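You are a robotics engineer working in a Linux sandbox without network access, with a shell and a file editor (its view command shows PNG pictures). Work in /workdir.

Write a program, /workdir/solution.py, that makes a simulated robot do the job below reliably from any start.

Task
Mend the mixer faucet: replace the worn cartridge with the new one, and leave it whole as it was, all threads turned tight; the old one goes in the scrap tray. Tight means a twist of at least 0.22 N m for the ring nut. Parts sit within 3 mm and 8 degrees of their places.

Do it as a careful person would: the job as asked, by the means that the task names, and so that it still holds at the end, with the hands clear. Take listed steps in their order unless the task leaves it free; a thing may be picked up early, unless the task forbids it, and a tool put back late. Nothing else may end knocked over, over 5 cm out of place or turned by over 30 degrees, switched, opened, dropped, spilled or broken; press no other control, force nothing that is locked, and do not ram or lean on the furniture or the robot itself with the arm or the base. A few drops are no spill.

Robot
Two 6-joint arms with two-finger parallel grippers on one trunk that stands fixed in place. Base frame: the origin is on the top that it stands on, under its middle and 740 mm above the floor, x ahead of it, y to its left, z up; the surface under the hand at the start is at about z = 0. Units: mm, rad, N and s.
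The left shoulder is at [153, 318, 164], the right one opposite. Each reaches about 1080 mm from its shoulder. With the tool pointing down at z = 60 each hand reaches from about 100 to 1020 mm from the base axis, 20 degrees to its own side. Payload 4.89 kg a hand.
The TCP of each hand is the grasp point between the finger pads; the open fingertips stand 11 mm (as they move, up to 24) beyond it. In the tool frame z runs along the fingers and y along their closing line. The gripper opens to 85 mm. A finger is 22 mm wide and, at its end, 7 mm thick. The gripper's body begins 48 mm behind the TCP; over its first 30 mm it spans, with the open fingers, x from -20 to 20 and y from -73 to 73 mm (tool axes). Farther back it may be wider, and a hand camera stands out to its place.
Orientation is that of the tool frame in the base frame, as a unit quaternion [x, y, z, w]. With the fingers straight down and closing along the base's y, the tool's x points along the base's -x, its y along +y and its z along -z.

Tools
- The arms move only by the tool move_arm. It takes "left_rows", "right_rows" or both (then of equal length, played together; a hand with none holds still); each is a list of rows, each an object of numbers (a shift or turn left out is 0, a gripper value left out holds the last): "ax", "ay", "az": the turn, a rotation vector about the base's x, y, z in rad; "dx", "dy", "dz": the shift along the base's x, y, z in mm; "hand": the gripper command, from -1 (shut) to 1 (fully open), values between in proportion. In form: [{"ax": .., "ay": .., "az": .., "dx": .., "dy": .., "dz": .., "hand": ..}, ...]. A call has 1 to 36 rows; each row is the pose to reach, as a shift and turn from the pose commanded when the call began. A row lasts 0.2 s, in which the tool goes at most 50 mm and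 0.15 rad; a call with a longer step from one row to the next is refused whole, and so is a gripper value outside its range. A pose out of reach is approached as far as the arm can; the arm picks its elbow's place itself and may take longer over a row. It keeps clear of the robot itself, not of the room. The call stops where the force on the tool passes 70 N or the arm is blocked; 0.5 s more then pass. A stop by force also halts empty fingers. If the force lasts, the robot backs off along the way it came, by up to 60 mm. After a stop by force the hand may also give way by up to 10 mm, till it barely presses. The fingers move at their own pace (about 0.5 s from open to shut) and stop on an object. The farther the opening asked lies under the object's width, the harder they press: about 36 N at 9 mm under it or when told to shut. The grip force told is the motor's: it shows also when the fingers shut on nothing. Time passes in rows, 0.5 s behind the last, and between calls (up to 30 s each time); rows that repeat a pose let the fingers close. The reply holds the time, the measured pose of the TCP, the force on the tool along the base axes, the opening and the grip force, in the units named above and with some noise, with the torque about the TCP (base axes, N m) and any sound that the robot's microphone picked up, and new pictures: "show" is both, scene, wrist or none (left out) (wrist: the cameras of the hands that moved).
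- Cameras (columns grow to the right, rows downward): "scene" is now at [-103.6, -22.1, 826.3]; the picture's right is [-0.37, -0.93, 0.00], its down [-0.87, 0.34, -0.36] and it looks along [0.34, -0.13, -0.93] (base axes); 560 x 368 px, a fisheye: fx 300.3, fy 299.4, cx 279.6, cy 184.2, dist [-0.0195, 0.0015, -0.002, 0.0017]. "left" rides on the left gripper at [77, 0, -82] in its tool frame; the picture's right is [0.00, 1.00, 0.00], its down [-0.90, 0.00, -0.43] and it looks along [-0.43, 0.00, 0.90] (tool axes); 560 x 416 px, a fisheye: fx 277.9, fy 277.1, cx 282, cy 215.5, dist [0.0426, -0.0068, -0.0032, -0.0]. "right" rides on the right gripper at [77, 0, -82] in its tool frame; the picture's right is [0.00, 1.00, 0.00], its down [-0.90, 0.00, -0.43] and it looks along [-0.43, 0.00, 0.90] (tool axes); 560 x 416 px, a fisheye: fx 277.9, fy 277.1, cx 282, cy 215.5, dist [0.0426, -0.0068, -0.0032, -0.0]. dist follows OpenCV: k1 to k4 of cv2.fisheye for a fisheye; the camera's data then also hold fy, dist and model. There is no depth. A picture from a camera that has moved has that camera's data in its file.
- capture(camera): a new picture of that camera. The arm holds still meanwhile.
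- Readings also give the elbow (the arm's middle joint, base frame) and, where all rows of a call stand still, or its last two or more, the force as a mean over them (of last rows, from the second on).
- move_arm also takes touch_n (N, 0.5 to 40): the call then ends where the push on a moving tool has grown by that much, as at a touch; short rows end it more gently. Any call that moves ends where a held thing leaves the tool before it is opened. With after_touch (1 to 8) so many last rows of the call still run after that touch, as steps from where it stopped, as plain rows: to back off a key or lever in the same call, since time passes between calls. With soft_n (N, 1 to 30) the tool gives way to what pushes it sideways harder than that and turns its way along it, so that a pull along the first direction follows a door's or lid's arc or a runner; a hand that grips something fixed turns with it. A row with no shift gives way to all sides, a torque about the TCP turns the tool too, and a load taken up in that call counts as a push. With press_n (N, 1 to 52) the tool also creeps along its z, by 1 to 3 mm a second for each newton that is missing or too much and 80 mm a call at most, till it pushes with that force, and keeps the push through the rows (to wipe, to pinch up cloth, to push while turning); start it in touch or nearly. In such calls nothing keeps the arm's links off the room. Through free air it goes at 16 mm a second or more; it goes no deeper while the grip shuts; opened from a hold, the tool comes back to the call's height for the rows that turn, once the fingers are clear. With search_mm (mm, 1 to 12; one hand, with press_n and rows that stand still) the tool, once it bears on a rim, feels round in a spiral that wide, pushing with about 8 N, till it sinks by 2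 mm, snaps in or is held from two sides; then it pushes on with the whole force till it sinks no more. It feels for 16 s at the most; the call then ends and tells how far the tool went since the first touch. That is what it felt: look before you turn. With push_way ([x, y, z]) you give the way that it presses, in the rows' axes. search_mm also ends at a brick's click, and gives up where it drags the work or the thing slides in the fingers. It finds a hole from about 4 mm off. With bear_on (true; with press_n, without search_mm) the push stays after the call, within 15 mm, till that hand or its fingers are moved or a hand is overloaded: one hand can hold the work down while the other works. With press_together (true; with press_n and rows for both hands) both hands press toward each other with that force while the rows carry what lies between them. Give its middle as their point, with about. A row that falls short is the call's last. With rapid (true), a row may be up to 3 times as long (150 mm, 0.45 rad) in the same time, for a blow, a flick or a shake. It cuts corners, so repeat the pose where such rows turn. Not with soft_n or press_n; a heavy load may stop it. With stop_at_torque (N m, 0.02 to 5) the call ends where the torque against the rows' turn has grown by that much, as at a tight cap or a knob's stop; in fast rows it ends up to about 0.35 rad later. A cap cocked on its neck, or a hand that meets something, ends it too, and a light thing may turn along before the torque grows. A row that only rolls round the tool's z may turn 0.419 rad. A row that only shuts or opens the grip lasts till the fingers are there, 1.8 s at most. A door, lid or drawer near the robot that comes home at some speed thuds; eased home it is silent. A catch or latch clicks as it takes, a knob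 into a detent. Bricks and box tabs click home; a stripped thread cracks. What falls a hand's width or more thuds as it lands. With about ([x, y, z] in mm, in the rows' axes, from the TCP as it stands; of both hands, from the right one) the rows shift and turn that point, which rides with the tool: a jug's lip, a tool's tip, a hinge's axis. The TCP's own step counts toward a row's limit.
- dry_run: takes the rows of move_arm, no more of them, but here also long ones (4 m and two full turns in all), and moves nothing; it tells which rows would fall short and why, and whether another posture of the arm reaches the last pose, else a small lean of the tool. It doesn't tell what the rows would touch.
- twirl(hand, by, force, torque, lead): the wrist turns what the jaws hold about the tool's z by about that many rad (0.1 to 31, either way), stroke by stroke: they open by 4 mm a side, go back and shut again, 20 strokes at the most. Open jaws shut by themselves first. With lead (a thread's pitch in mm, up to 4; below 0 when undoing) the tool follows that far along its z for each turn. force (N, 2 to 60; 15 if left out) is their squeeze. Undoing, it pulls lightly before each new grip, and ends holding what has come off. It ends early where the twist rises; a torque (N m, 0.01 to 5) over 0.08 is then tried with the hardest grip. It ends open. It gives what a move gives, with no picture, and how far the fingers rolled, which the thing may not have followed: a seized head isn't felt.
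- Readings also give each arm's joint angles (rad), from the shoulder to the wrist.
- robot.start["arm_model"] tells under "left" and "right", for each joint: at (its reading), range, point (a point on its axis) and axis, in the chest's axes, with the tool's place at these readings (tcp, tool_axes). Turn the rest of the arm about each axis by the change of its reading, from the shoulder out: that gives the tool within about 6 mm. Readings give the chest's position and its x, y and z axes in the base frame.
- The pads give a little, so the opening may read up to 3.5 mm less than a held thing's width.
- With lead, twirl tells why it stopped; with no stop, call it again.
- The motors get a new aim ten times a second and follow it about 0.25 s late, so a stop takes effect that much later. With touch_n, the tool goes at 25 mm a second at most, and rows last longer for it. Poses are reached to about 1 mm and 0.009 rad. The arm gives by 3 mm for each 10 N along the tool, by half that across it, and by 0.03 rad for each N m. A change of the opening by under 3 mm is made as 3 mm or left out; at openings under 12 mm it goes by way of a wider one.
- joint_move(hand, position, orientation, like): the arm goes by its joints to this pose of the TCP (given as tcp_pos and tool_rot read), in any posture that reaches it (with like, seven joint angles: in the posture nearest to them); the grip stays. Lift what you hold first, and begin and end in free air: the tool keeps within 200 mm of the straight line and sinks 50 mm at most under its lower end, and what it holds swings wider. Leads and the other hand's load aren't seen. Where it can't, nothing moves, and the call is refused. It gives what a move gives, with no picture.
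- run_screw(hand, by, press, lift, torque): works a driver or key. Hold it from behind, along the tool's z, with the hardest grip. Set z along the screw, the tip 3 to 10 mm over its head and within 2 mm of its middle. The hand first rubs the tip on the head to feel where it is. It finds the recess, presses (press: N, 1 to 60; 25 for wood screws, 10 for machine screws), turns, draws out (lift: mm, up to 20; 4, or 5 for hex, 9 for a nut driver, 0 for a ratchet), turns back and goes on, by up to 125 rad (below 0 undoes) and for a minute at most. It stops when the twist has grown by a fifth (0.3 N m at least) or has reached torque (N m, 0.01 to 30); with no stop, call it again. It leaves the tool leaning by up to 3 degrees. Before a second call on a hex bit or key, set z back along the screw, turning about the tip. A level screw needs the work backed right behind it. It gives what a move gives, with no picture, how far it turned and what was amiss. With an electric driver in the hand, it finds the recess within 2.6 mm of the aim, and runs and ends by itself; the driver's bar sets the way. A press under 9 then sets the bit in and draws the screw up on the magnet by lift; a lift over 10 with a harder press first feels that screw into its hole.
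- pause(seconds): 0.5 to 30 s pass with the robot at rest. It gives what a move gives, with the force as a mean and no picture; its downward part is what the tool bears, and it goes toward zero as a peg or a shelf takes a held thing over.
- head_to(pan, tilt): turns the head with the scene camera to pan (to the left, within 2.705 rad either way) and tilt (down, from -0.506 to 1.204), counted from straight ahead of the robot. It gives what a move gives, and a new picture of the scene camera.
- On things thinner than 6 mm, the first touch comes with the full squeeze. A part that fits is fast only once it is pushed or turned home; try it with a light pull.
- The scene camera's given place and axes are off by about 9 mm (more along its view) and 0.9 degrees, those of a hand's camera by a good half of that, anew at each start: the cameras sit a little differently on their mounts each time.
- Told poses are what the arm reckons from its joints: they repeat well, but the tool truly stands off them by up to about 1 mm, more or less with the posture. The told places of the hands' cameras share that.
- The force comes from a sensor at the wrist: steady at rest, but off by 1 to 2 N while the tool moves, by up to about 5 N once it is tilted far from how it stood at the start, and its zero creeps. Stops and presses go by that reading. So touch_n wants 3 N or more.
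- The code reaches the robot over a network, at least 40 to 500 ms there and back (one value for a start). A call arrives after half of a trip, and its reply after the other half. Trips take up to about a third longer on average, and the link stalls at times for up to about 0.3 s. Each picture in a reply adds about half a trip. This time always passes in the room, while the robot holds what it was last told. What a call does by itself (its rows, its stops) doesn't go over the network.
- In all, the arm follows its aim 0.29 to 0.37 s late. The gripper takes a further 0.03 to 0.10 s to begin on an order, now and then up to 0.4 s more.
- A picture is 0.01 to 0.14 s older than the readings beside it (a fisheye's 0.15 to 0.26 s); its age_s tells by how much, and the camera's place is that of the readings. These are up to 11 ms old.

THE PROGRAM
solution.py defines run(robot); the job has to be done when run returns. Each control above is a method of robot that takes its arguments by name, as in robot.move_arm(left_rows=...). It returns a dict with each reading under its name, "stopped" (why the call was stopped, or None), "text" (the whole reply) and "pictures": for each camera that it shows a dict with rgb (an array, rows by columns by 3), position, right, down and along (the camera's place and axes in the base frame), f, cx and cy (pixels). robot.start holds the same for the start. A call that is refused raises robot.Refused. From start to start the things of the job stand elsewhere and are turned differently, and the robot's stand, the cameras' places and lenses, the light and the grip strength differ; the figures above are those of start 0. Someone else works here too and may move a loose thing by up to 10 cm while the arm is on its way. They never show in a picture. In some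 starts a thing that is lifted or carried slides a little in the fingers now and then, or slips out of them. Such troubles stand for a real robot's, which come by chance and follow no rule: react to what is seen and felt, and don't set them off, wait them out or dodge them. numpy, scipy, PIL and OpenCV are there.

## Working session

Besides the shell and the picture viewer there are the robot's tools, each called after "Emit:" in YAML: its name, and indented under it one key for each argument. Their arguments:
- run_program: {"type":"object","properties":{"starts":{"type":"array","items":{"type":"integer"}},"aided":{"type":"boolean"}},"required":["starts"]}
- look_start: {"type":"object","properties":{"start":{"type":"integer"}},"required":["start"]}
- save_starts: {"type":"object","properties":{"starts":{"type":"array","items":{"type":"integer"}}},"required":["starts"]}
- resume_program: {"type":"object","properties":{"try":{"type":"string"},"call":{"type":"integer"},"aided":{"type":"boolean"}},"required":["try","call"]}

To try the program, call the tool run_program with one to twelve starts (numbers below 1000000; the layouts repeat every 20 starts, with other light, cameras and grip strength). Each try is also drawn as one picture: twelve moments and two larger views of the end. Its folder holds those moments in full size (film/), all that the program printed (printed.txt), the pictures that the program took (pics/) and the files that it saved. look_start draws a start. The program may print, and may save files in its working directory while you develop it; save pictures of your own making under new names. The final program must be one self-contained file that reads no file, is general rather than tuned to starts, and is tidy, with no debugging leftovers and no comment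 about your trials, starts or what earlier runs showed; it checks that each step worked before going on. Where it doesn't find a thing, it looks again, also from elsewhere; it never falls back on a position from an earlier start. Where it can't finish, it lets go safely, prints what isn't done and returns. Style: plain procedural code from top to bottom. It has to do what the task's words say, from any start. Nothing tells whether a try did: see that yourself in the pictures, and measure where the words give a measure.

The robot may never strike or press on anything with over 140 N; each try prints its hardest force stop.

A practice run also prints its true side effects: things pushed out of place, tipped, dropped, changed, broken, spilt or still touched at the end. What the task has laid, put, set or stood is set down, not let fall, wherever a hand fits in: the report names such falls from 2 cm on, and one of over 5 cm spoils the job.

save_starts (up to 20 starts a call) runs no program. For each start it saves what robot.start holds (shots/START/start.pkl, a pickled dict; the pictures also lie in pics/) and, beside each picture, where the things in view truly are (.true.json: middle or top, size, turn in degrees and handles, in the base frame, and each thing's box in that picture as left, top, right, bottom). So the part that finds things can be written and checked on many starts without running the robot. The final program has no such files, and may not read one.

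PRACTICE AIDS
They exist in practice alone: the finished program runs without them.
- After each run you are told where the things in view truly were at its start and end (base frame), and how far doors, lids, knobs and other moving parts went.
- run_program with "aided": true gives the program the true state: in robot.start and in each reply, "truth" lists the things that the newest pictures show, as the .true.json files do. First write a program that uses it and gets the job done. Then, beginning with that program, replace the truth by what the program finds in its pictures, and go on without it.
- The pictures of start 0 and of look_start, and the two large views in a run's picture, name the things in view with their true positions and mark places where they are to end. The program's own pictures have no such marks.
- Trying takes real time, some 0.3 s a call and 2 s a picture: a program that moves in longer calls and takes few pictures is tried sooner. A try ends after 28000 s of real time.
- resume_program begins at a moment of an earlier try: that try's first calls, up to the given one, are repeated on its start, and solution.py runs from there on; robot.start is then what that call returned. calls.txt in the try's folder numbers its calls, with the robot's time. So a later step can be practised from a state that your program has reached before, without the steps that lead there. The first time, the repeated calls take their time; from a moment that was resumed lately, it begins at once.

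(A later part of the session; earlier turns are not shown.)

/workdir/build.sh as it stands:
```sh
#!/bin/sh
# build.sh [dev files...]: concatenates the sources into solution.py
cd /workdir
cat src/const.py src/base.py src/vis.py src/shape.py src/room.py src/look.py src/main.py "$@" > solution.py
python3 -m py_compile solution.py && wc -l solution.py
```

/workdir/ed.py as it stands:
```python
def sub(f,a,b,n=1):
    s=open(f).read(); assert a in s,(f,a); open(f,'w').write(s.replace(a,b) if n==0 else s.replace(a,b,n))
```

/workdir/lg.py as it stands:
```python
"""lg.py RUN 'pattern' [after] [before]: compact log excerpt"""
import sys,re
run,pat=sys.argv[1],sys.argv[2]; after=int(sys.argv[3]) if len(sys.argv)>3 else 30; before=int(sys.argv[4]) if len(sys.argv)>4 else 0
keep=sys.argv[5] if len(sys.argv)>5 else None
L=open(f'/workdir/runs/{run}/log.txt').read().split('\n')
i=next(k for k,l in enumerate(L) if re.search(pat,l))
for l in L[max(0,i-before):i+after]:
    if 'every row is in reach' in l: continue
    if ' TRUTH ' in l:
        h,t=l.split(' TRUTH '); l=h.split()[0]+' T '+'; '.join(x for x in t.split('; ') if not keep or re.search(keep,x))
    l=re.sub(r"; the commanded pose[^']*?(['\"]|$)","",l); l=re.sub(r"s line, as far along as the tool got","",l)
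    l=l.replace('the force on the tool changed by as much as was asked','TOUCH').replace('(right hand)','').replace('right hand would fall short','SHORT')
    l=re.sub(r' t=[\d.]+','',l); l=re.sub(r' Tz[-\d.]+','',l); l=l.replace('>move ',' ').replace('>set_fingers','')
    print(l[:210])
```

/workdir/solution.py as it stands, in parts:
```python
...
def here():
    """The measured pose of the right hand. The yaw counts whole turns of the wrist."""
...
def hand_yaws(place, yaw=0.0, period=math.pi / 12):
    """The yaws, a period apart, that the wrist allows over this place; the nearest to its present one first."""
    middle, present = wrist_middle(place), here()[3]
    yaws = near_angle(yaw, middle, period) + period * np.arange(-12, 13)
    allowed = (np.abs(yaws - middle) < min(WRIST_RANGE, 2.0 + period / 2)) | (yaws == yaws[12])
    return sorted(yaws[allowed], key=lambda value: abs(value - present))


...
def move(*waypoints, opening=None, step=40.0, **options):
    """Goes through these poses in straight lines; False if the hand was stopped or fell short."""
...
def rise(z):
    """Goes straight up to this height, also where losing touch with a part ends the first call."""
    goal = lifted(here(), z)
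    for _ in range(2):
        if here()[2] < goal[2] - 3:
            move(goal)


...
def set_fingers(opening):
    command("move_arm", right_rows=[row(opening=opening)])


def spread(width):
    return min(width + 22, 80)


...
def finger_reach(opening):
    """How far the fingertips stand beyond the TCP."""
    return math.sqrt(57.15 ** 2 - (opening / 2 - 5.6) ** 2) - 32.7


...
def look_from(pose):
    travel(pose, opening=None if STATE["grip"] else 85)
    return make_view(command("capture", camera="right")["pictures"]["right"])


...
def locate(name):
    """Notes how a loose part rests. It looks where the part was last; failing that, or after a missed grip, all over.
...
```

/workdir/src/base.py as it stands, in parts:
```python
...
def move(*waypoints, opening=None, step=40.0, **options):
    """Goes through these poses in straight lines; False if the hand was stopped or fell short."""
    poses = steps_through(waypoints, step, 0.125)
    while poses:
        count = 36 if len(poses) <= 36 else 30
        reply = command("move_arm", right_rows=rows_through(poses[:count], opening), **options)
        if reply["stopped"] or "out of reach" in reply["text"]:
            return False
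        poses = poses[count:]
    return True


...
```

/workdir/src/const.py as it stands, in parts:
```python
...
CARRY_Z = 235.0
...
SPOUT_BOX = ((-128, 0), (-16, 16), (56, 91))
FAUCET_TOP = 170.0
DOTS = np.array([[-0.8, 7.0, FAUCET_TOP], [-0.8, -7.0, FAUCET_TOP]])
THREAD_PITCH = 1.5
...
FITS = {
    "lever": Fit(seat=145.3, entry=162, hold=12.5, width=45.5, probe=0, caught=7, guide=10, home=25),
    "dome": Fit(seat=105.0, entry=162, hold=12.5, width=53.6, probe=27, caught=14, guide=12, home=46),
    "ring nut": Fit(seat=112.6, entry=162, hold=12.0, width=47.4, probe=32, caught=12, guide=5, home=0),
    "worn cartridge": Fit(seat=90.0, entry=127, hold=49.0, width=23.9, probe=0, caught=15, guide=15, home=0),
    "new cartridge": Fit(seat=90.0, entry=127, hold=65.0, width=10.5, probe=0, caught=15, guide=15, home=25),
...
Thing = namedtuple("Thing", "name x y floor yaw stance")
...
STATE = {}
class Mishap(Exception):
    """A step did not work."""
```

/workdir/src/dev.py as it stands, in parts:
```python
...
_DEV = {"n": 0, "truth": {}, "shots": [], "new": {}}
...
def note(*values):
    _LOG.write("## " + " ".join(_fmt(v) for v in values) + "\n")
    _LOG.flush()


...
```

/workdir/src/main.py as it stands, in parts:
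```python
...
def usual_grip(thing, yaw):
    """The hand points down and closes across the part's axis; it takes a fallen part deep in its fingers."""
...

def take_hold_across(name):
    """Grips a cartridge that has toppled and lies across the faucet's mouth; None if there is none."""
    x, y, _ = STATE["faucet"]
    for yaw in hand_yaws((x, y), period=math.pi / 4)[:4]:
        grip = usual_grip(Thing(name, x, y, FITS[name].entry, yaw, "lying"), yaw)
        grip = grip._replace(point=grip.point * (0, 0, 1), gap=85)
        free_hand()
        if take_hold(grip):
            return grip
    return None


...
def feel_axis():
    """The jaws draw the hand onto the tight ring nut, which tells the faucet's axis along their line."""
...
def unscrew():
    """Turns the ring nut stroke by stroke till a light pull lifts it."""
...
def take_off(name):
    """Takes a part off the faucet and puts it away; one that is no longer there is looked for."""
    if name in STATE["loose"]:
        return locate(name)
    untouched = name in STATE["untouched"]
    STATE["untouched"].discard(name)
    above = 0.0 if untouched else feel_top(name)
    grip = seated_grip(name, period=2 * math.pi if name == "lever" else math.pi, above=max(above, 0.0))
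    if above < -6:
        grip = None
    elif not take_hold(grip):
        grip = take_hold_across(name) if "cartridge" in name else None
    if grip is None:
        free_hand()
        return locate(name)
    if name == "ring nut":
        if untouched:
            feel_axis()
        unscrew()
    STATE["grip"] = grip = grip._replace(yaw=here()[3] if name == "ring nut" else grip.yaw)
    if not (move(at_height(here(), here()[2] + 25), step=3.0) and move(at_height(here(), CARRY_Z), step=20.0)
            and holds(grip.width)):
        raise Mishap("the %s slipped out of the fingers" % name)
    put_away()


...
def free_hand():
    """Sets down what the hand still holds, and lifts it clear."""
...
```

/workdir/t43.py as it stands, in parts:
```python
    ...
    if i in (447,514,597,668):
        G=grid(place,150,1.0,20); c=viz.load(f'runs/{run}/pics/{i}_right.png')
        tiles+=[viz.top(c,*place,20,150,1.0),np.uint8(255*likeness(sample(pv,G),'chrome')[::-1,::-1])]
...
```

```bash
cd /workdir && python3 final.py && cp solution.py old/solution_v10.py && md5sum solution.py
```

```text
unused top: []
1503 lines; longest 120
state keys: ['blocked', 'failed', 'faucet', 'first views', 'grip', 'loose', 'mount', 'reply', 'rested at', 'robot', 'table colour', 'taken', 'tall', 'tray', 'untouched', 'walls']
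d116ec37d6ca87bd4125987870284660  solution.py
```

Emit:
run_program:
  starts: [912,1000,1001,1002,1003,1004,1005,1006,1007,1008,1009]

```text
start 912: the program ran to its end; ended at 515 s after 309 calls; force stops 0; side effects: none; picture: runs/039_start912/film.png
truly, at the start (base frame, mm): new cartridge middle [100.0, 45.0, 36.0], turned 20.0 degrees; faucet lever middle [332.0, 130.0, 156.0], turned -90.0 degrees; faucet dome middle [370.0, 130.0, 124.0], turned -90.0 degrees; scrap top [400.0, -70.0, 4.0], turned -90.0 degrees; leaflet middle [610.0, 324.0, 133.0], turned -95.0 degrees; scrap tray middle [400.0, -70.0, 11.0], turned -90.0 degrees
truly, at the end (base frame, mm): new cartridge middle [370.0, 130.0, 126.0], turned -90.0 degrees; faucet lever middle [332.0, 130.0, 157.0], turned -90.0 degrees; faucet dome middle [370.0, 130.0, 124.0], turned -90.0 degrees; worn cartridge middle [399.0, -70.0, 40.0], turned -129.0 degrees; scrap top [400.0, -70.0, 4.0], turned -90.0 degrees; scrap tray middle [400.0, -70.0, 11.0], turned -90.0 degrees
The faucet is mended.

start 1000: the program ran to its end; ended at 569 s after 346 calls; force stops 0; side effects: none; picture: runs/039_start1000/film.png
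truly, at the start (base frame, mm): new cartridge middle [98.0, 8.0, 36.0], turned -36.0 degrees; faucet lever middle [232.0, 180.0, 156.0], turned -90.0 degrees; faucet dome middle [270.0, 180.0, 124.0], turned -90.0 degrees; scrap top [300.0, -20.0, 4.0], turned -90.0 degrees; leaflet middle [556.0, 459.0, 133.0], turned -99.0 degrees; scrap tray middle [300.0, -20.0, 11.0], turned -90.0 degrees
truly, at the end (base frame, mm): new cartridge middle [270.0, 180.0, 126.0], turned -90.0 degrees; faucet lever middle [232.0, 180.0, 157.0], turned -90.0 degrees; faucet dome middle [270.0, 180.0, 124.0], turned -86.0 degrees; worn cartridge middle [301.0, -20.0, 40.0], turned -120.0 degrees; scrap top [300.0, -20.0, 4.0], turned -90.0 degrees; scrap tray middle [300.0, -20.0, 11.0], turned -90.0 degrees
The faucet is mended.

start 1001: the program ran to its end; ended at 632 s after 353 calls; force stops 0; side effects: none; picture: runs/039_start1001/film.png
truly, at the start (base frame, mm): new cartridge middle [95.0, -2.0, 36.0], turned -102.0 degrees; faucet lever middle [332.0, 130.0, 156.0], turned -90.0 degrees; faucet dome middle [370.0, 130.0, 124.0], turned -90.0 degrees; scrap top [400.0, -70.0, 4.0], turned -90.0 degrees; scrap tray middle [400.0, -70.0, 11.0], turned -90.0 degrees; leaflet middle [663.0, 187.0, 133.0], turned -97.0 degrees
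truly, at the end (base frame, mm): new cartridge middle [370.0, 130.0, 126.0], turned -91.0 degrees; faucet lever middle [332.0, 130.0, 156.0], turned -91.0 degrees; faucet dome middle [370.0, 130.0, 124.0], turned -90.0 degrees; worn cartridge middle [400.0, -71.0, 40.0], turned -135.0 degrees; scrap top [400.0, -70.0, 4.0], turned -90.0 degrees; scrap tray middle [400.0, -70.0, 11.0], turned -90.0 degrees
Trying again: the fingers missed the dome
Trying again: the lever caught on something or slipped out of the fingers
The faucet is mended.

start 1002: the program ran to its end; ended at 603 s after 338 calls; force stops 0; side effects: none; picture: runs/039_start1002/film.png
truly, at the start (base frame, mm): new cartridge middle [84.0, -15.0, 36.0], turned 176.0 degrees; faucet lever middle [232.0, 80.0, 156.0], turned -90.0 degrees; faucet dome middle [270.0, 80.0, 124.0], turned -90.0 degrees; scrap top [300.0, -120.0, 4.0], turned -90.0 degrees; leaflet middle [487.0, 216.0, 133.0], turned -70.0 degrees; scrap tray middle [300.0, -120.0, 11.0], turned -90.0 degrees
truly, at the end (base frame, mm): new cartridge middle [270.0, 80.0, 126.0], turned 89.0 degrees; faucet lever middle [232.0, 80.0, 156.0], turned -91.0 degrees; faucet dome middle [270.0, 80.0, 124.0], turned -90.0 degrees; worn cartridge middle [301.0, -123.0, 40.0], turned -113.0 degrees; scrap top [300.0, -120.0, 4.0], turned -90.0 degrees; scrap tray middle [300.0, -120.0, 11.0], turned -90.0 degrees
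The faucet is mended.

start 1003: the program ran to its end; ended at 506 s after 313 calls; force stops 0; side effects: none; picture: runs/039_start1003/film.png
truly, at the start (base frame, mm): new cartridge middle [108.0, -103.0, 36.0], turned 100.0 degrees; faucet lever middle [332.0, 80.0, 156.0], turned -90.0 degrees; faucet dome middle [370.0, 80.0, 124.0], turned -90.0 degrees; scrap top [226.0, 47.0, 4.0], turned -97.0 degrees; leaflet middle [656.0, 310.0, 133.0], turned -86.0 degrees
truly, at the end (base frame, mm): new cartridge middle [370.0, 80.0, 126.0], turned 90.0 degrees; faucet lever middle [332.0, 80.0, 156.0], turned -90.0 degrees; faucet dome middle [370.0, 80.0, 124.0], turned -91.0 degrees; worn cartridge middle [225.0, 47.0, 40.0], turned 157.0 degrees; scrap top [226.0, 47.0, 4.0], turned -97.0 degrees; scrap tray middle [226.0, 47.0, 11.0], turned -97.0 degrees
The faucet is mended.

start 1004: the program ran to its end; ended at 531 s after 307 calls; force stops 0; side effects: none; picture: runs/039_start1004/film.png
truly, at the start (base frame, mm): new cartridge middle [194.0, 24.0, 36.0], turned -19.0 degrees; faucet lever middle [332.0, 130.0, 156.0], turned -90.0 degrees; faucet dome middle [370.0, 130.0, 124.0], turned -90.0 degrees; scrap top [400.0, -70.0, 4.0], turned -90.0 degrees; leaflet middle [677.0, 332.0, 133.0], turned -93.0 degrees; scrap tray middle [400.0, -70.0, 11.0], turned -90.0 degrees
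truly, at the end (base frame, mm): new cartridge middle [370.0, 130.0, 126.0], turned -89.0 degrees; faucet lever middle [332.0, 129.0, 156.0], turned -89.0 degrees; faucet dome middle [370.0, 130.0, 124.0], turned -89.0 degrees; worn cartridge middle [399.0, -71.0, 40.0], turned -90.0 degrees; scrap top [400.0, -70.0, 4.0], turned -90.0 degrees; scrap tray middle [400.0, -70.0, 11.0], turned -90.0 degrees
The faucet is mended.

start 1005: the program ran to its end; ended at 688 s after 475 calls; force stops 0; side effects: none; picture: runs/039_start1005/film.png
truly, at the start (base frame, mm): new cartridge middle [300.0, -124.0, 36.0], turned 176.0 degrees; faucet lever middle [332.0, 30.0, 156.0], turned -90.0 degrees; faucet dome middle [370.0, 30.0, 124.0], turned -90.0 degrees; scrap top [400.0, -170.0, 4.0], turned -90.0 degrees; leaflet middle [604.0, 165.0, 133.0], turned -79.0 degrees; scrap tray middle [400.0, -170.0, 11.0], turned -90.0 degrees
truly, at the end (base frame, mm): new cartridge middle [300.0, -124.0, 36.0], turned 176.0 degrees; faucet lever middle [172.0, 171.0, 13.0], turned -90.0 degrees; ring nut middle [370.0, 30.0, 121.0], turned -90.0 degrees; faucet dome middle [370.0, 19.0, 143.0], turned -83.0 degrees; scrap top [400.0, -170.0, 4.0], turned -90.0 degrees
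Trying again: the dome slipped out of the fingers
Trying again: the dome was not found
Trying again: the dome was not found
Trying again: the dome was not found
Trying again: the dome was not found
Trying again: the dome was not found
Trying again: the dome was not found
Trying again: the dome was not found
Trying again: the dome was not found
Trying again: the dome was not found
Trying again: the dome was not found
Stopped, as the dome was not found. Not done: remove the dome, remove the ring nut, remove the worn cartridge, fit the new cartridge, fit the ring nut, fit the dome, fit the lever, check the tray.

start 1006: the program ran to its end; ended at 620 s after 340 calls; force stops 0; side effects: none; picture: runs/039_start1006/film.png
truly, at the start (base frame, mm): new cartridge middle [130.0, -90.0, 36.0], turned 171.0 degrees; faucet lever middle [332.0, 80.0, 156.0], turned -90.0 degrees; faucet dome middle [370.0, 80.0, 124.0], turned -90.0 degrees; scrap top [370.0, -124.0, 4.0], turned -102.0 degrees; leaflet middle [581.0, 314.0, 133.0], turned -95.0 degrees; scrap tray middle [370.0, -124.0, 11.0], turned -102.0 degrees
truly, at the end (base frame, mm): new cartridge middle [370.0, 80.0, 126.0], turned 89.0 degrees; faucet lever middle [332.0, 81.0, 156.0], turned -91.0 degrees; faucet dome middle [370.0, 80.0, 124.0], turned -91.0 degrees; worn cartridge middle [371.0, -122.0, 40.0], turned -135.0 degrees; scrap top [370.0, -124.0, 4.0], turned -102.0 degrees; scrap tray middle [370.0, -124.0, 11.0], turned -102.0 degrees
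Trying again: the fingers missed the lever
The faucet is mended.

start 1007: the program ran to its end; ended at 641 s after 340 calls; force stops 0; side effects: none; picture: runs/039_start1007/film.png
truly, at the start (base frame, mm): new cartridge middle [87.0, -36.0, 36.0], turned -24.0 degrees; faucet lever middle [232.0, 80.0, 156.0], turned -90.0 degrees; faucet dome middle [270.0, 80.0, 124.0], turned -90.0 degrees; scrap top [278.0, -90.0, 4.0], turned 45.0 degrees; leaflet middle [537.0, 353.0, 133.0], turned -97.0 degrees; scrap tray middle [278.0, -90.0, 11.0], turned 45.0 degrees
truly, at the end (base frame, mm): faucet lever middle [232.0, 80.0, 157.0], turned -90.0 degrees; faucet dome middle [270.0, 80.0, 124.0], turned -90.0 degrees; worn cartridge middle [280.0, -88.0, 40.0], turned -113.0 degrees; scrap top [278.0, -90.0, 4.0], turned 45.0 degrees; scrap tray middle [278.0, -90.0, 11.0], turned 45.0 degrees
The faucet is mended.

start 1008: the program ran to its end; ended at 674 s after 330 calls; force stops 0; side effects: none; picture: runs/039_start1008/film.png
truly, at the start (base frame, mm): new cartridge middle [120.0, -95.0, 36.0], turned -176.0 degrees; faucet lever middle [232.0, 130.0, 156.0], turned -90.0 degrees; faucet dome middle [270.0, 130.0, 124.0], turned -90.0 degrees; scrap top [300.0, -70.0, 4.0], turned -90.0 degrees; leaflet middle [548.0, 424.0, 133.0], turned -99.0 degrees
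truly, at the end (base frame, mm): new cartridge middle [270.0, 130.0, 126.0], turned 90.0 degrees; faucet lever middle [232.0, 130.0, 157.0], turned -90.0 degrees; faucet dome middle [270.0, 130.0, 124.0], turned -90.0 degrees; worn cartridge middle [300.0, -67.0, 40.0], turned -118.0 degrees; scrap top [300.0, -70.0, 4.0], turned -90.0 degrees; scrap tray middle [300.0, -70.0, 11.0], turned -90.0 degrees
Trying again: the fingers missed the lever
The faucet is mended.

start 1009: the program ran to its end; ended at 546 s after 314 calls; force stops 0; side effects: none; picture: runs/039_start1009/film.png
truly, at the start (base frame, mm): new cartridge middle [261.0, -1.0, 36.0], turned 153.0 degrees; faucet lever middle [332.0, 80.0, 156.0], turned -90.0 degrees; faucet dome middle [370.0, 80.0, 124.0], turned -90.0 degrees; scrap top [331.0, -161.0, 4.0], turned 64.0 degrees; leaflet middle [602.0, 161.0, 133.0], turned -89.0 degrees; scrap tray middle [331.0, -161.0, 11.0], turned 64.0 degrees
truly, at the end (base frame, mm): new cartridge middle [370.0, 80.0, 126.0], turned 90.0 degrees; faucet lever middle [332.0, 80.0, 157.0], turned -90.0 degrees; faucet dome middle [370.0, 80.0, 124.0], turned -89.0 degrees; worn cartridge middle [331.0, -160.0, 40.0], turned -135.0 degrees; scrap top [331.0, -161.0, 4.0], turned 64.0 degrees; scrap tray middle [331.0, -161.0, 11.0], turned 64.0 degrees
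The faucet is mended.
```

```bash
cd /workdir; sed -n 60,125p runs/039_start1005/calls.txt | awk '{printf "%s:%s:%s ",$1,$2,$4}' | sed 's/move_arm/m/g; s/dry_run/d/g'; echo; ls runs/039_start1005/pics/*_right.png | sed 's/.*pics.//; s/_right.png//' | head -40 | tr '\n' ' '; ls runs/039_start1005/ runs/039_start1005/film
```

```text
60:85.6:m 61:89.1:m 62:90.4:m 63:92.4:m 64:92.7:d 65:92.8:d 66:94.5:m 67:94.6:capture 68:96.8:d 69:99.4:m 70:104.1:m 71:105.3:m 72:106.6:m 73:109.5:m 74:111.4:m 75:111.6:d 76:113.0:m 77:116.8:m 78:118.3:m 79:119.8:m 80:121.0:m 81:122.2:m 82:123.7:m 83:123.9:d 84:124.0:d 85:126.3:m 86:126.4:capture 87:127.4:d 88:127.5:d 89:129.2:m 90:129.3:capture 91:129.6:d 92:129.8:d 93:132.0:m 94:132.2:capture 95:132.5:d 96:132.6:d 97:135.5:m 98:135.7:capture 99:136.0:d 100:136.1:d 101:143.2:m 102:143.3:capture 103:143.6:d 104:143.8:d 105:151.2:m 106:151.4:capture 107:151.7:d 108:151.8:d 109:152.0:d 110:152.2:d 111:160.1:m 112:160.2:capture 113:160.5:d 114:163.6:m 115:167.8:m 116:169.3:m 117:169.4:d 118:169.6:d 119:172.8:m 120:173.0:capture 121:173.9:d 122:174.1:d 123:179.3:m 124:179.5:capture 125:179.8:d 
000 010 014 019 024 029 036 039 043 046 051 056 060 081 104 108 112 117 122 127 134 143 148 152 156 161 165 172 182 186 190 195 199 204 210 220 224 229 233 237 runs/039_start1005/:
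calls.txt
film
film.png
pics
printed.txt
solution.py

runs/039_start1005/film:
00_0s.png
01_26s.png
02_64s.png
03_89s.png
04_118s.png
05_151s.png
06_211s.png
07_269s.png
08_338s.png
09_428s.png
10_564s.png
11_688s.png
```

View /workdir/runs/039_start1005/film.png

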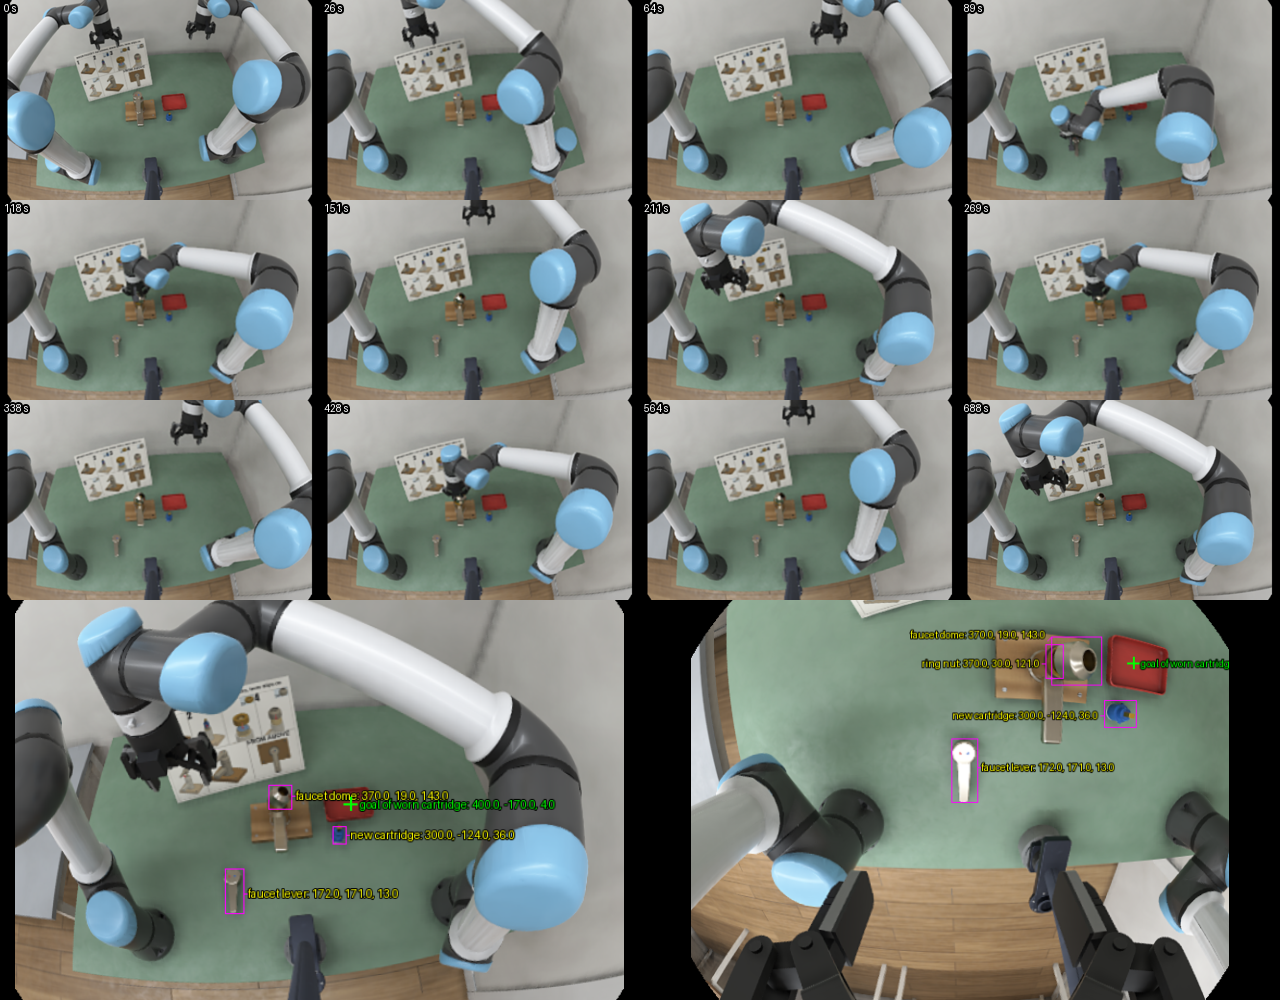

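```bash
cd /workdir && cp -r src old/src_v10 && cat > tmp/e.py <<'EOF'
import sys; sys.path.insert(0,'/workdir')
from ed import sub
sub('src/const.py','''FAUCET_TOP = 170.0
''','''FAUCET_MOUTH = 131.0
FAUCET_TOP = 170.0
''')
sub('src/main.py','''def take_hold_across(name):
    """Grips a cartridge that has toppled and lies across the faucet's mouth; None if there is none."""
    x, y, _ = STATE["faucet"]
    for yaw in hand_yaws((x, y), period=math.pi / 4)[:4]:
        grip = usual_grip(Thing(name, x, y, FITS[name].entry, yaw, "lying"), yaw)
''','''def take_hold_askew(name):
    """Feels from several sides for a part that hangs on the stem or lies across the mouth; None if there is none."""
    x, y, _ = STATE["faucet"]
    for yaw in hand_yaws((x, y), period=math.pi / 4)[:4]:
        grip = usual_grip(Thing(name, x, y, FAUCET_MOUTH, yaw, "lying" if "cartridge" in name else "upright"), yaw)
''')
sub('src/main.py','''        grip = take_hold_across(name) if "cartridge" in name else None
    if grip is None:
        free_hand()
        return locate(name)
    if name == "ring nut":
        if untouched:
            feel_axis()
        unscrew()
    STATE["grip"] = grip = grip._replace(yaw=here()[3] if name == "ring nut" else grip.yaw)
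''','''        grip = None if name == "lever" else take_hold_askew(name)
    elif name == "ring nut":
        if untouched:
            feel_axis()
        unscrew()
        grip = grip._replace(yaw=here()[3])
    if grip is None:
        free_hand()
        return locate(name)
    STATE["grip"] = grip
''')
EOF
python3 tmp/e.py && cat > src/x_top.py <<'EOF'


# ---------------------------------------------------------------- practice only: let go of parts just over the faucet to rehearse the recoveries
_travel, _DROPPED = travel, set()


def travel(goal, opening=None):
    import sys
    grip, caller = STATE["grip"], sys._getframe(1).f_code.co_name
    if "rng" not in _DEV:
        _DEV["rng"] = np.random.default_rng(int(np.asarray(STATE["robot"].start["pictures"]["scene"]["rgb"], np.int64).sum()))
    rng = _DEV["rng"]
    if grip and (grip.thing.name, caller) not in _DROPPED and grip.thing.stance == "upright" and (
            caller == "lower_on" or (caller == "set_down" and math.dist(here()[:2], STATE["faucet"][:2]) < 10)):
        name = grip.thing.name
        _DROPPED.add((name, caller))
        if rng.random() < (0.7 if name in ("dome", "ring nut") else 0.3):
            if caller == "lower_on":
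                _travel(goal, opening)
            pose, angle = here(), rng.uniform(0, 6.28)
            pose[:2] += rng.uniform(3, 13) * np.array([math.cos(angle), math.sin(angle)])
            pose[4] += rng.uniform(-0.25, 0.25)
            move(pose)
            pose[2] = FITS[name].entry + FITS[name].hold + finger_reach(grip.width) - 10 + rng.uniform(10, 25)
            move(pose, step=5.0, touch_n=5)
            note("DROP", name, here())
            set_fingers(spread(grip.width))
            rise(CARRY_Z + 10)
            look_from(np.array([*STATE["faucet"][:2], 260, here()[3], 0])) if STATE.update(grip=None) is None else 0
            raise Mishap("deliberate drop of the " + name)
    return _travel(goal, opening)
EOF
./build.sh src/dev.py src/x_top.py; python3 -c "import ast;ast.parse(open('solution.py').read())" && echo ok
```

```text
1607 solution.py
ok
```

Emit:
run_program:
  starts: [143,144,145,146,149,150,151,155]
  aided: true

```text
start 143: the program ran to its end; ended at 768 s after 468 calls; force stops 0; side effects: none; picture: runs/040_start143/film.png
truly, at the start (base frame, mm): new cartridge middle [107.0, -103.0, 36.0], turned 100.0 degrees; faucet lever middle [332.0, 80.0, 156.0], turned -90.0 degrees; faucet dome middle [370.0, 80.0, 124.0], turned -90.0 degrees; scrap top [226.0, 47.0, 4.0], turned -97.0 degrees; leaflet middle [656.0, 310.0, 133.0], turned -86.0 degrees
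truly, at the end (base frame, mm): new cartridge middle [370.0, 80.0, 126.0], turned 90.0 degrees; faucet lever middle [332.0, 80.0, 156.0], turned -90.0 degrees; faucet dome middle [370.0, 80.0, 124.0], turned -92.0 degrees; worn cartridge middle [225.0, 47.0, 40.0], turned 157.0 degrees; scrap top [226.0, 47.0, 4.0], turned -97.0 degrees; scrap tray middle [226.0, 47.0, 11.0], turned -97.0 degrees
Trying again: deliberate drop of the lever
Trying again: deliberate drop of the dome
Trying again: deliberate drop of the ring nut
The faucet is mended.

start 144: the program ran to its end; ended at 758 s after 1420 calls; force stops 0; side effects: none; picture: runs/040_start144/film.png
truly, at the start (base frame, mm): new cartridge middle [194.0, 24.0, 36.0], turned -19.0 degrees; faucet lever middle [332.0, 130.0, 156.0], turned -90.0 degrees; faucet dome middle [370.0, 130.0, 124.0], turned -90.0 degrees; scrap top [400.0, -70.0, 4.0], turned -90.0 degrees; leaflet middle [677.0, 332.0, 133.0], turned -93.0 degrees; scrap tray middle [400.0, -70.0, 11.0], turned -90.0 degrees
truly, at the end (base frame, mm): new cartridge middle [230.0, 199.0, 21.0], turned 4.0 degrees; faucet lever middle [213.0, -112.0, 13.0], turned -89.0 degrees; ring nut middle [498.0, 82.0, 8.0], turned -33.0 degrees; faucet dome middle [551.0, 0.0, 19.0], turned -88.0 degrees; worn cartridge middle [400.0, -71.0, 40.0], turned -134.0 degrees; scrap top [400.0, -70.0, 4.0], turned -90.0 degrees; scrap tray middle [400.0, -70.0, 11.0], turned -90.0 degrees
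Trying again: deliberate drop of the dome
Trying again: deliberate drop of the ring nut
Trying again: the fingers missed the ring nut
Trying again: the ring nut slipped out of the fingers
Trying again: deliberate drop of the new cartridge
Trying again: the hand has no room at the new cartridge
Trying again: the hand has no room at the new cartridge
Trying again: the hand has no room at the new cartridge
Trying again: the hand has no room at the new cartridge
Trying again: the hand has no room at the new cartridge
Trying again: the hand has no room at the new cartridge
Trying again: the hand has no room at the new cartridge
Trying again: the hand has no room at the new cartridge
Trying again: the hand has no room at the new cartridge
Trying again: the hand has no room at the new cartridge
Stopped, as the hand has no room at the new cartridge. Not done: fit the new cartridge, fit the ring nut, fit the dome, fit the lever, check the tray.
Trying again: the hand has no room at the new cartridge
Trying again: the hand has no room at the new cartridge
Trying again: the hand has no room at the new cartridge
Trying again: the hand has no room at the new cartridge
Trying again: the hand has no room at the new cartridge
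Trying again: the hand has no room at the new cartridge
Trying again: the hand has no room at the new cartridge
Trying again: the hand has no room at the new cartridge
Trying again: the hand has no room at the new cartridge
Trying again: the hand has no room at the new cartridge
Trying again: the hand has no room at the new cartridge

start 145: the program ran to its end; ended at 1425 s after 758 calls; force stops 0; side effects: mx cartridge was dropped, not set down; mx lever was dropped, not set down; mx nut was dropped, not set down; picture: runs/040_start145/film.png
truly, at the start (base frame, mm): new cartridge middle [300.0, -124.0, 36.0], turned 176.0 degrees; faucet lever middle [332.0, 30.0, 156.0], turned -90.0 degrees; faucet dome middle [370.0, 30.0, 124.0], turned -90.0 degrees; scrap top [400.0, -170.0, 4.0], turned -90.0 degrees; leaflet middle [604.0, 165.0, 133.0], turned -79.0 degrees; scrap tray middle [400.0, -170.0, 11.0], turned -90.0 degrees
truly, at the end (base frame, mm): new cartridge middle [370.0, 30.0, 126.0], turned 90.0 degrees; faucet lever middle [332.0, 30.0, 156.0], turned -90.0 degrees; faucet dome middle [370.0, 30.0, 124.0], turned -88.0 degrees; worn cartridge middle [401.0, -169.0, 40.0], turned -90.0 degrees; scrap top [400.0, -170.0, 4.0], turned -90.0 degrees; scrap tray middle [400.0, -170.0, 11.0], turned -90.0 degrees
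Trying again: deliberate drop of the dome
Trying again: the dome slipped out of the fingers
Trying again: deliberate drop of the ring nut
Trying again: the fingers missed the ring nut
Trying again: deliberate drop of the new cartridge
Trying again: the fingers missed the ring nut
Trying again: deliberate drop of the ring nut
Trying again: deliberate drop of the dome
Trying again: the lever caught on something or slipped out of the fingers
Trying again: deliberate drop of the lever
The faucet is mended.

start 146: the program ran to its end; ended at 891 s after 520 calls; force stops 0; side effects: none; picture: runs/040_start146/film.png
truly, at the start (base frame, mm): new cartridge middle [130.0, -90.0, 36.0], turned 171.0 degrees; faucet lever middle [332.0, 80.0, 156.0], turned -90.0 degrees; faucet dome middle [370.0, 80.0, 124.0], turned -90.0 degrees; scrap top [370.0, -124.0, 4.0], turned -102.0 degrees; leaflet middle [581.0, 314.0, 133.0], turned -95.0 degrees; scrap tray middle [370.0, -124.0, 11.0], turned -102.0 degrees
truly, at the end (base frame, mm): new cartridge middle [370.0, 80.0, 126.0], turned 90.0 degrees; faucet lever middle [332.0, 80.0, 157.0], turned -90.0 degrees; faucet dome middle [370.0, 80.0, 124.0], turned -82.0 degrees; worn cartridge middle [371.0, -124.0, 40.0], turned -135.0 degrees; scrap top [370.0, -124.0, 4.0], turned -102.0 degrees; scrap tray middle [370.0, -124.0, 11.0], turned -102.0 degrees
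Trying again: deliberate drop of the dome
Trying again: deliberate drop of the ring nut
Trying again: the fingers missed the ring nut
Trying again: deliberate drop of the dome
The faucet is mended.

start 149: the program ran to its end; ended at 706 s after 463 calls; force stops 0; side effects: none; picture: runs/040_start149/film.png
truly, at the start (base frame, mm): new cartridge middle [261.0, -1.0, 36.0], turned 153.0 degrees; faucet lever middle [332.0, 80.0, 156.0], turned -90.0 degrees; faucet dome middle [370.0, 80.0, 124.0], turned -90.0 degrees; scrap top [331.0, -161.0, 4.0], turned 64.0 degrees; leaflet middle [602.0, 162.0, 133.0], turned -89.0 degrees; scrap tray middle [331.0, -161.0, 11.0], turned 64.0 degrees
truly, at the end (base frame, mm): new cartridge middle [370.0, 80.0, 126.0], turned -90.0 degrees; faucet lever middle [493.0, -239.0, 13.0], turned -90.0 degrees; ring nut middle [468.0, 82.0, 8.0], turned -14.0 degrees; faucet dome middle [481.0, -149.0, 19.0], turned -79.0 degrees; worn cartridge middle [330.0, -160.0, 40.0], turned -135.0 degrees; scrap top [331.0, -161.0, 4.0], turned 64.0 degrees; leaflet middle [603.0, 162.0, 133.0], turned -89.0 degrees
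Trying again: deliberate drop of the dome
Trying again: deliberate drop of the new cartridge
Trying again: deliberate drop of the ring nut
Trying again: the fingers missed the ring nut
Trying again: the fingers missed the ring nut
Trying again: the fingers missed the ring nut
Trying again: the fingers missed the ring nut
Trying again: the fingers missed the ring nut
Trying again: the fingers missed the ring nut
Trying again: the fingers missed the ring nut
Trying again: the fingers missed the ring nut
Trying again: the fingers missed the ring nut
Trying again: the fingers missed the ring nut
Stopped, as the fingers missed the ring nut. Not done: fit the ring nut, fit the dome, fit the lever, check the tray.

start 150: the program ran to its end; ended at 1057 s after 633 calls; force stops 0; side effects: none; picture: runs/040_start150/film.png
truly, at the start (base frame, mm): new cartridge middle [254.0, -77.0, 36.0], turned 133.0 degrees; faucet lever middle [282.0, 180.0, 156.0], turned -90.0 degrees; faucet dome middle [320.0, 180.0, 124.0], turned -90.0 degrees; scrap top [228.0, 28.0, 4.0], turned -179.0 degrees; leaflet middle [543.0, 437.0, 133.0], turned -71.0 degrees
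truly, at the end (base frame, mm): new cartridge middle [320.0, 180.0, 126.0], turned 90.0 degrees; faucet lever middle [282.0, 179.0, 156.0], turned -90.0 degrees; faucet dome middle [320.0, 180.0, 124.0], turned -84.0 degrees; worn cartridge middle [234.0, -7.0, 40.0], turned -82.0 degrees; scrap top [233.0, -7.0, 4.0], turned 173.0 degrees; scrap tray middle [233.0, -7.0, 11.0], turned 173.0 degrees
Trying again: the lever slipped out of the fingers
Trying again: deliberate drop of the dome
Trying again: deliberate drop of the ring nut
Trying again: deliberate drop of the ring nut
Trying again: deliberate drop of the dome
The faucet is mended.

start 151: the program ran to its end; ended at 636 s after 340 calls; force stops 0; side effects: none; picture: runs/040_start151/film.png
truly, at the start (base frame, mm): new cartridge middle [212.0, -105.0, 36.0], turned -63.0 degrees; faucet lever middle [332.0, 30.0, 156.0], turned -90.0 degrees; faucet dome middle [370.0, 30.0, 124.0], turned -90.0 degrees; scrap top [400.0, -170.0, 4.0], turned -90.0 degrees; leaflet middle [638.0, 85.0, 133.0], turned -96.0 degrees; scrap tray middle [400.0, -170.0, 11.0], turned -90.0 degrees
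truly, at the end (base frame, mm): new cartridge middle [212.0, -105.0, 36.0], turned -63.0 degrees; faucet lever middle [174.0, 170.0, 13.0], turned -90.0 degrees; ring nut middle [373.0, 29.0, 135.0], turned 59.0 degrees; faucet dome middle [540.0, -280.0, 19.0], turned -90.0 degrees; worn cartridge middle [371.0, 30.0, 126.0], turned -90.0 degrees; scrap top [400.0, -170.0, 4.0], turned -90.0 degrees; leaflet middle [638.0, 85.0, 133.0], turned -96.0 degrees; scrap tray middle [400.0, -170.0, 11.0], turned -90.0 degrees
Trying again: deliberate drop of the ring nut
Trying again: the fingers missed the ring nut
Trying again: the fingers missed the ring nut
Trying again: the fingers missed the ring nut
Trying again: the fingers missed the ring nut
Trying again: the fingers missed the ring nut
Trying again: the fingers missed the ring nut
Trying again: the fingers missed the ring nut
Trying again: the fingers missed the ring nut
Trying again: the fingers missed the ring nut
Trying again: the fingers missed the ring nut
Stopped, as the fingers missed the ring nut. Not done: remove the ring nut, remove the worn cartridge, fit the new cartridge, fit the ring nut, fit the dome, fit the lever, check the tray.

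start 155: the program ran to its end; ended at 942 s after 468 calls; force stops 0; side effects: none; picture: runs/040_start155/film.png
truly, at the start (base frame, mm): new cartridge middle [262.0, -183.0, 36.0], turned -95.0 degrees; faucet lever middle [332.0, 30.0, 156.0], turned -90.0 degrees; faucet dome middle [370.0, 30.0, 124.0], turned -90.0 degrees; scrap top [223.0, -18.0, 4.0], turned -140.0 degrees; leaflet middle [664.0, 213.0, 133.0], turned -82.0 degrees
truly, at the end (base frame, mm): new cartridge middle [370.0, 30.0, 126.0], turned -89.0 degrees; faucet lever middle [332.0, 29.0, 156.0], turned -89.0 degrees; faucet dome middle [370.0, 30.0, 124.0], turned -10.0 degrees; worn cartridge middle [225.0, -19.0, 40.0], turned -68.0 degrees; scrap top [223.0, -18.0, 4.0], turned -140.0 degrees; scrap tray middle [223.0, -18.0, 11.0], turned -140.0 degrees
Trying again: deliberate drop of the ring nut
Trying again: deliberate drop of the dome
Trying again: the fingers missed the dome
The faucet is mended.
```

```bash
cd /workdir; python3 lg.py 040_start151 'DROP ring' 32 0 ring | cut -c1-190; echo ======; grep -n "MISHAP\|DROP\|## grip\|## sight" runs/040_start149/log.txt | tail -42 | head -22 | cut -c1-170
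```

```text
## DROP ring nut [377.10 31.20 196.30 3.34 -0.02]
129 put_away>set_down>travel [377.2, 31.1, 196.4] y191.1 t-0.9 F[-0.3, 0.0, 0.3] op69.5 
130 set_down>travel>rise [377.1, 31.0, 245.2] y191.1 t-0.9 F[0.0, -0.2, -0.2] op69.5 
132 look_from>travel>travel [369.3, 29.9, 259.9] y191.1 t0.1 F[-0.2, -0.1, -0.1] op85.1 
133 T ringnut [367.0, 30.0, 134.0] 25.0/19
## MISHAP deliberate drop of the ring nut
135 feel_top>travel>travel [370.0, 30.5, 224.4] y180.0 t0.1 F[-0.1, -0.4, 0.7] op32.3 
136 take_off>feel_top>descend [370.5, 30.4, 169.5] y180.1 t0.0 F[-0.7, -0.1, 1.4] op32.3 ["stopped in row 13 : TOUCH"]
137 take_off>feel_top>push [370.7, 30.6, 169.5] y180.0 t0.1 F[0.1, 0.3, 3.2] op32.8 
## top ring nut 17.00
138 take_off>feel_top>ease>nudge [370.7, 30.6, 169.5] y180.0 t0.1 F[0.2, 0.5, 2.9] op32.8 
139 take_off>feel_top>rise [369.8, 30.2, 234.7] y180.0 t0.1 F[-0.3, 0.1, -0.3] op32.3 
141 take_hold>travel>travel [370.5, 29.6, 215.0] y180.0 t0.1 F[-0.3, 0.0, 0.3] op69.5 
142 take_off>take_hold>descend [371.0, 29.5, 153.1] y180.1 t-0.1 F[-0.5, -0.4, 0.8] op69.5 
143 take_off>take_hold>squeeze [371.1, 29.4, 153.3] y180.1 t-0.1 F[0.1, -0.9, 1.0] op47.5 
144 take_off>unscrew>regrip_nut [371.1, 29.4, 153.2] y180.1 t-0.1 F[0.0, -0.1, 0.1] op62.0 
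145 take_off>unscrew>regrip_nut>roll [370.9, 30.3, 153.3] y-107.6 t-0.3 F[-0.1, 0.1, 0.1] op62.0 
146 take_off>unscrew>regrip_nut [369.7, 29.9, 153.2] y-107.5 t0.0 F[0.1, 0.2, 0.4] op62.0 
147 unscrew>regrip_nut>squeeze [367.9, 30.9, 154.2] y-107.2 t0.3 F[-4.5, 3.8, 3.6] op49.3 
148 regrip_nut>squeeze>ease>nudge [367.9, 30.9, 154.3] y-107.4 t0.2 F[-4.0, 1.4, 0.8] op49.3 
149 remove>take_off>unscrew>roll [369.9, 31.3, 157.4] y190.2 t0.2 F[1.9, 3.7, 4.2] op48.0 
150 remove>take_off>unscrew>nudge [369.3, 30.7, 158.9] y190.3 t0.1 F[0.6, 2.3, 0.2] op48.0 
151 remove>take_off>unscrew>nudge [369.4, 31.0, 158.1] y190.4 t0.3 F[0.7, 4.0, 5.3] op48.0 
152 take_off>unscrew>regrip_nut [369.4, 31.0, 158.0] y190.4 t0.3 F[0.0, 0.2, 0.3] op61.2 
153 take_off>unscrew>regrip_nut>roll [368.9, 30.1, 155.1] y-106.7 t0.1 F[0.0, 0.2, 0.7] op61.2 
154 take_off>unscrew>regrip_nut [369.8, 29.3, 155.1] y-106.5 t-0.1 F[-0.3, 0.0, 0.5] op61.2 
155 unscrew>regrip_nut>squeeze [371.7, 29.5, 160.9] y-106.6 t-0.0 F[-0.2, -0.1, 0.1] op44.4 ['stopped in row 1 : the held thing left the tool]
## MISHAP the fingers missed the ring nut
156 free_hand>rise [371.7, 29.4, 234.8] y-106.6 t-0.1 F[-0.3, 0.0, 0.1] op37.6 
======
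228:## MISHAP deliberate drop of the new cartridge
248:## sight new cartridge [[0.82 266.50 -31.50 0.00 -3.29 upright] [0.82 266.50 -31.50 0.00 -0.15 upright]]
253:## sight new cartridge [[0.83 266.50 -31.50 0.00 -3.25 upright] [0.82 266.50 -31.50 0.00 -3.25 upright]]
255:## grip new cartridge [-0.11 0 [0.00 0.00 65.00] 10.50 32.50 True]
290:## sight ring nut [[0.82 191.00 -120.50 0.00 0.00 upright] [0.82 191.00 -120.50 0.00 0.00 upright]]
292:## grip ring nut [2.75 0 [0.00 0.00 12.00] 47.40 69.40 True]
307:## DROP ring nut [378.90 80.40 199.70 1.18 -0.19]
313:## MISHAP deliberate drop of the ring nut
360:## sight ring nut [[0.91 467.50 82.00 0.00 0.00 inverted] [0.91 467.50 82.00 0.00 0.00 inverted]]
365:## sight ring nut [[0.91 467.50 81.50 0.00 0.00 inverted] [0.91 467.50 81.50 0.00 0.00 inverted]]
367:## grip ring nut [0.79 0 [-4.26 -4.23 14.00] 47.68 69.68 False]
377:## MISHAP the fingers missed the ring nut
383:## sight ring nut [[0.91 468.00 82.00 0.00 0.00 inverted] [0.91 468.00 82.00 0.00 0.00 inverted]]
385:## grip ring nut [-0.79 0 [-4.23 4.26 14.00] 47.68 69.68 False]
394:## MISHAP the fingers missed the ring nut
400:## sight ring nut [[0.92 467.50 82.00 0.00 0.00 inverted] [0.92 467.50 82.00 0.00 0.00 inverted]]
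403:## grip ring nut [-1.18 -0.70 [-2.32 5.53 14.00] 47.68 69.68 False]
409:## MISHAP the fingers missed the ring nut
415:## sight ring nut [[0.91 467.00 82.00 0.00 0.00 inverted] [0.91 467.00 82.00 0.00 0.00 inverted]]
418:## grip ring nut [1.18 -0.70 [-2.30 -5.54 14.00] 47.54 69.54 False]
424:## MISHAP the fingers missed the ring nut
430:## sight ring nut [[0.91 467.50 82.00 0.00 0.00 inverted] [0.91 467.50 82.00 0.00 0.00 inverted]]
```

```bash
cd /workdir && n=$(grep -n "MISHAP the hand has no room" runs/040_start144/log.txt | head -1 | cut -d: -f1); head -$n runs/040_start144/log.txt | grep -v "fall short" | tail -16 | cut -c1-200; head -$n runs/040_start144/log.txt | grep "fall short" | tail -3 | cut -c1-260; tail -4 runs/040_start144/log.txt | cut -c1-200
```

```text
296 look_from>travel>travel>move t=472.5 [279.4, 163.4, 200.1] y-45.1 t0.3 F[-0.3, 0.2, -0.2] Tz0.02 op85.3 
297 pick_up>locate>inspect>look_from TRUTH newcart [281.0, 164.0, 21.0] 0.0/84; faucleve [213.0, -112.0, 13.0] -89.0/0; ringnut [498.0, 82.0, 8.0] -33.0/0; faucdome [551.0, 0.0, 19.0] -88.0/0; worncar
## sight new cartridge [[0.79 280.00 163.50 0.00 -3.10 lying] [0.79 280.00 163.50 0.00 -3.10 lying]]
298 best_pose>route><genexpr>>reachable every row is in reach
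301 best_pose>route><genexpr>>reachable every row is in reach
304 best_pose>route><genexpr>>reachable every row is in reach
305 best_pose>route><genexpr>>reachable every row is in reach
## grip new cartridge [-0.74 -0.35 [21.59 -3.87 14.00] 50.51 72.51 False]
306 travel>route><genexpr>>reachable every row is in reach
307 close_on>travel>travel>move t=478.6 [235.4, 187.5, 199.7] y-42.4 t-20.4 F[-0.1, 0.1, -0.2] Tz0.02 op72.3 
308 fetch>pick_up>close_on>move t=485.4 [248.1, 176.7, 57.0] y-42.5 t-19.9 F[-0.1, -0.1, -0.3] Tz0.01 op72.3 
309 fetch>pick_up>close_on>move t=487.8 [255.8, 168.2, 27.0] y-42.5 t-19.9 F[0.0, 0.2, -0.4] Tz0.00 op72.3 
310 pick_up>close_on>squeeze>set_fingers t=489.0 [255.5, 168.3, 27.3] y-42.5 t-19.9 F[-0.1, -0.2, -0.2] Tz0.01 op48.1 
311 pick_up>close_on>squeeze>set_fingers t=490.1 [255.5, 168.3, 27.3] y-42.5 t-19.9 F[-0.3, -0.2, 0.1] Tz0.00 op48.1 
312 put_on>fetch>pick_up>move t=495.9 [205.1, 204.4, 102.6] y-42.5 t-19.9 F[0.1, 0.2, -1.1] Tz-0.03 op48.1 
## MISHAP the hand has no room at the new cartridge
358 best_pose>route><genexpr>>reachable right hand would fall short: row 1 (row 1: the arm would meet the other arm; short by 6.0 mm and 0.0 rad; another postur
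359 best_pose>route><genexpr>>reachable right hand would fall short: row 1 (row 1: the arm would meet the other arm; short by 6.0 mm and 0.0 rad; another postur
360 best_pose>route><genexpr>>reachable right hand would fall short: row 1 (row 1: the arm would meet the other arm; short by 6.0 mm and 0.0 rad; another postur
1417 withdraw>descend>move t=753.7 [205.5, 204.4, 27.2] y-42.5 t-19.9 F[-0.1, 0.6, 0.9] Tz0.00 op47.6 ["stopped in row 18 (right hand): the force on the tool changed by as much as was asked; the comma
1418 withdraw>let_go>set_fingers t=755.0 [205.5, 204.3, 27.1] y-42.5 t-19.9 F[-0.3, 0.1, -0.1] Tz0.01 op69.7 
1419 withdraw>rise>move t=757.1 [205.0, 204.4, 229.4] y-42.5 t-19.8 F[-0.7, 0.2, -1.1] Tz0.01 op69.7 ['right hand out of reach, approached as far as the arm can: row 6 (row 6: the arm would meet the o
1420 withdraw>rise>move t=758.2 [205.0, 204.5, 229.1] y-42.5 t-19.9 F[-0.7, 0.0, -0.9] Tz0.02 op69.7 ['right hand out of reach, approached as far as the arm can: row 1 (row 1: the arm would meet the o
```

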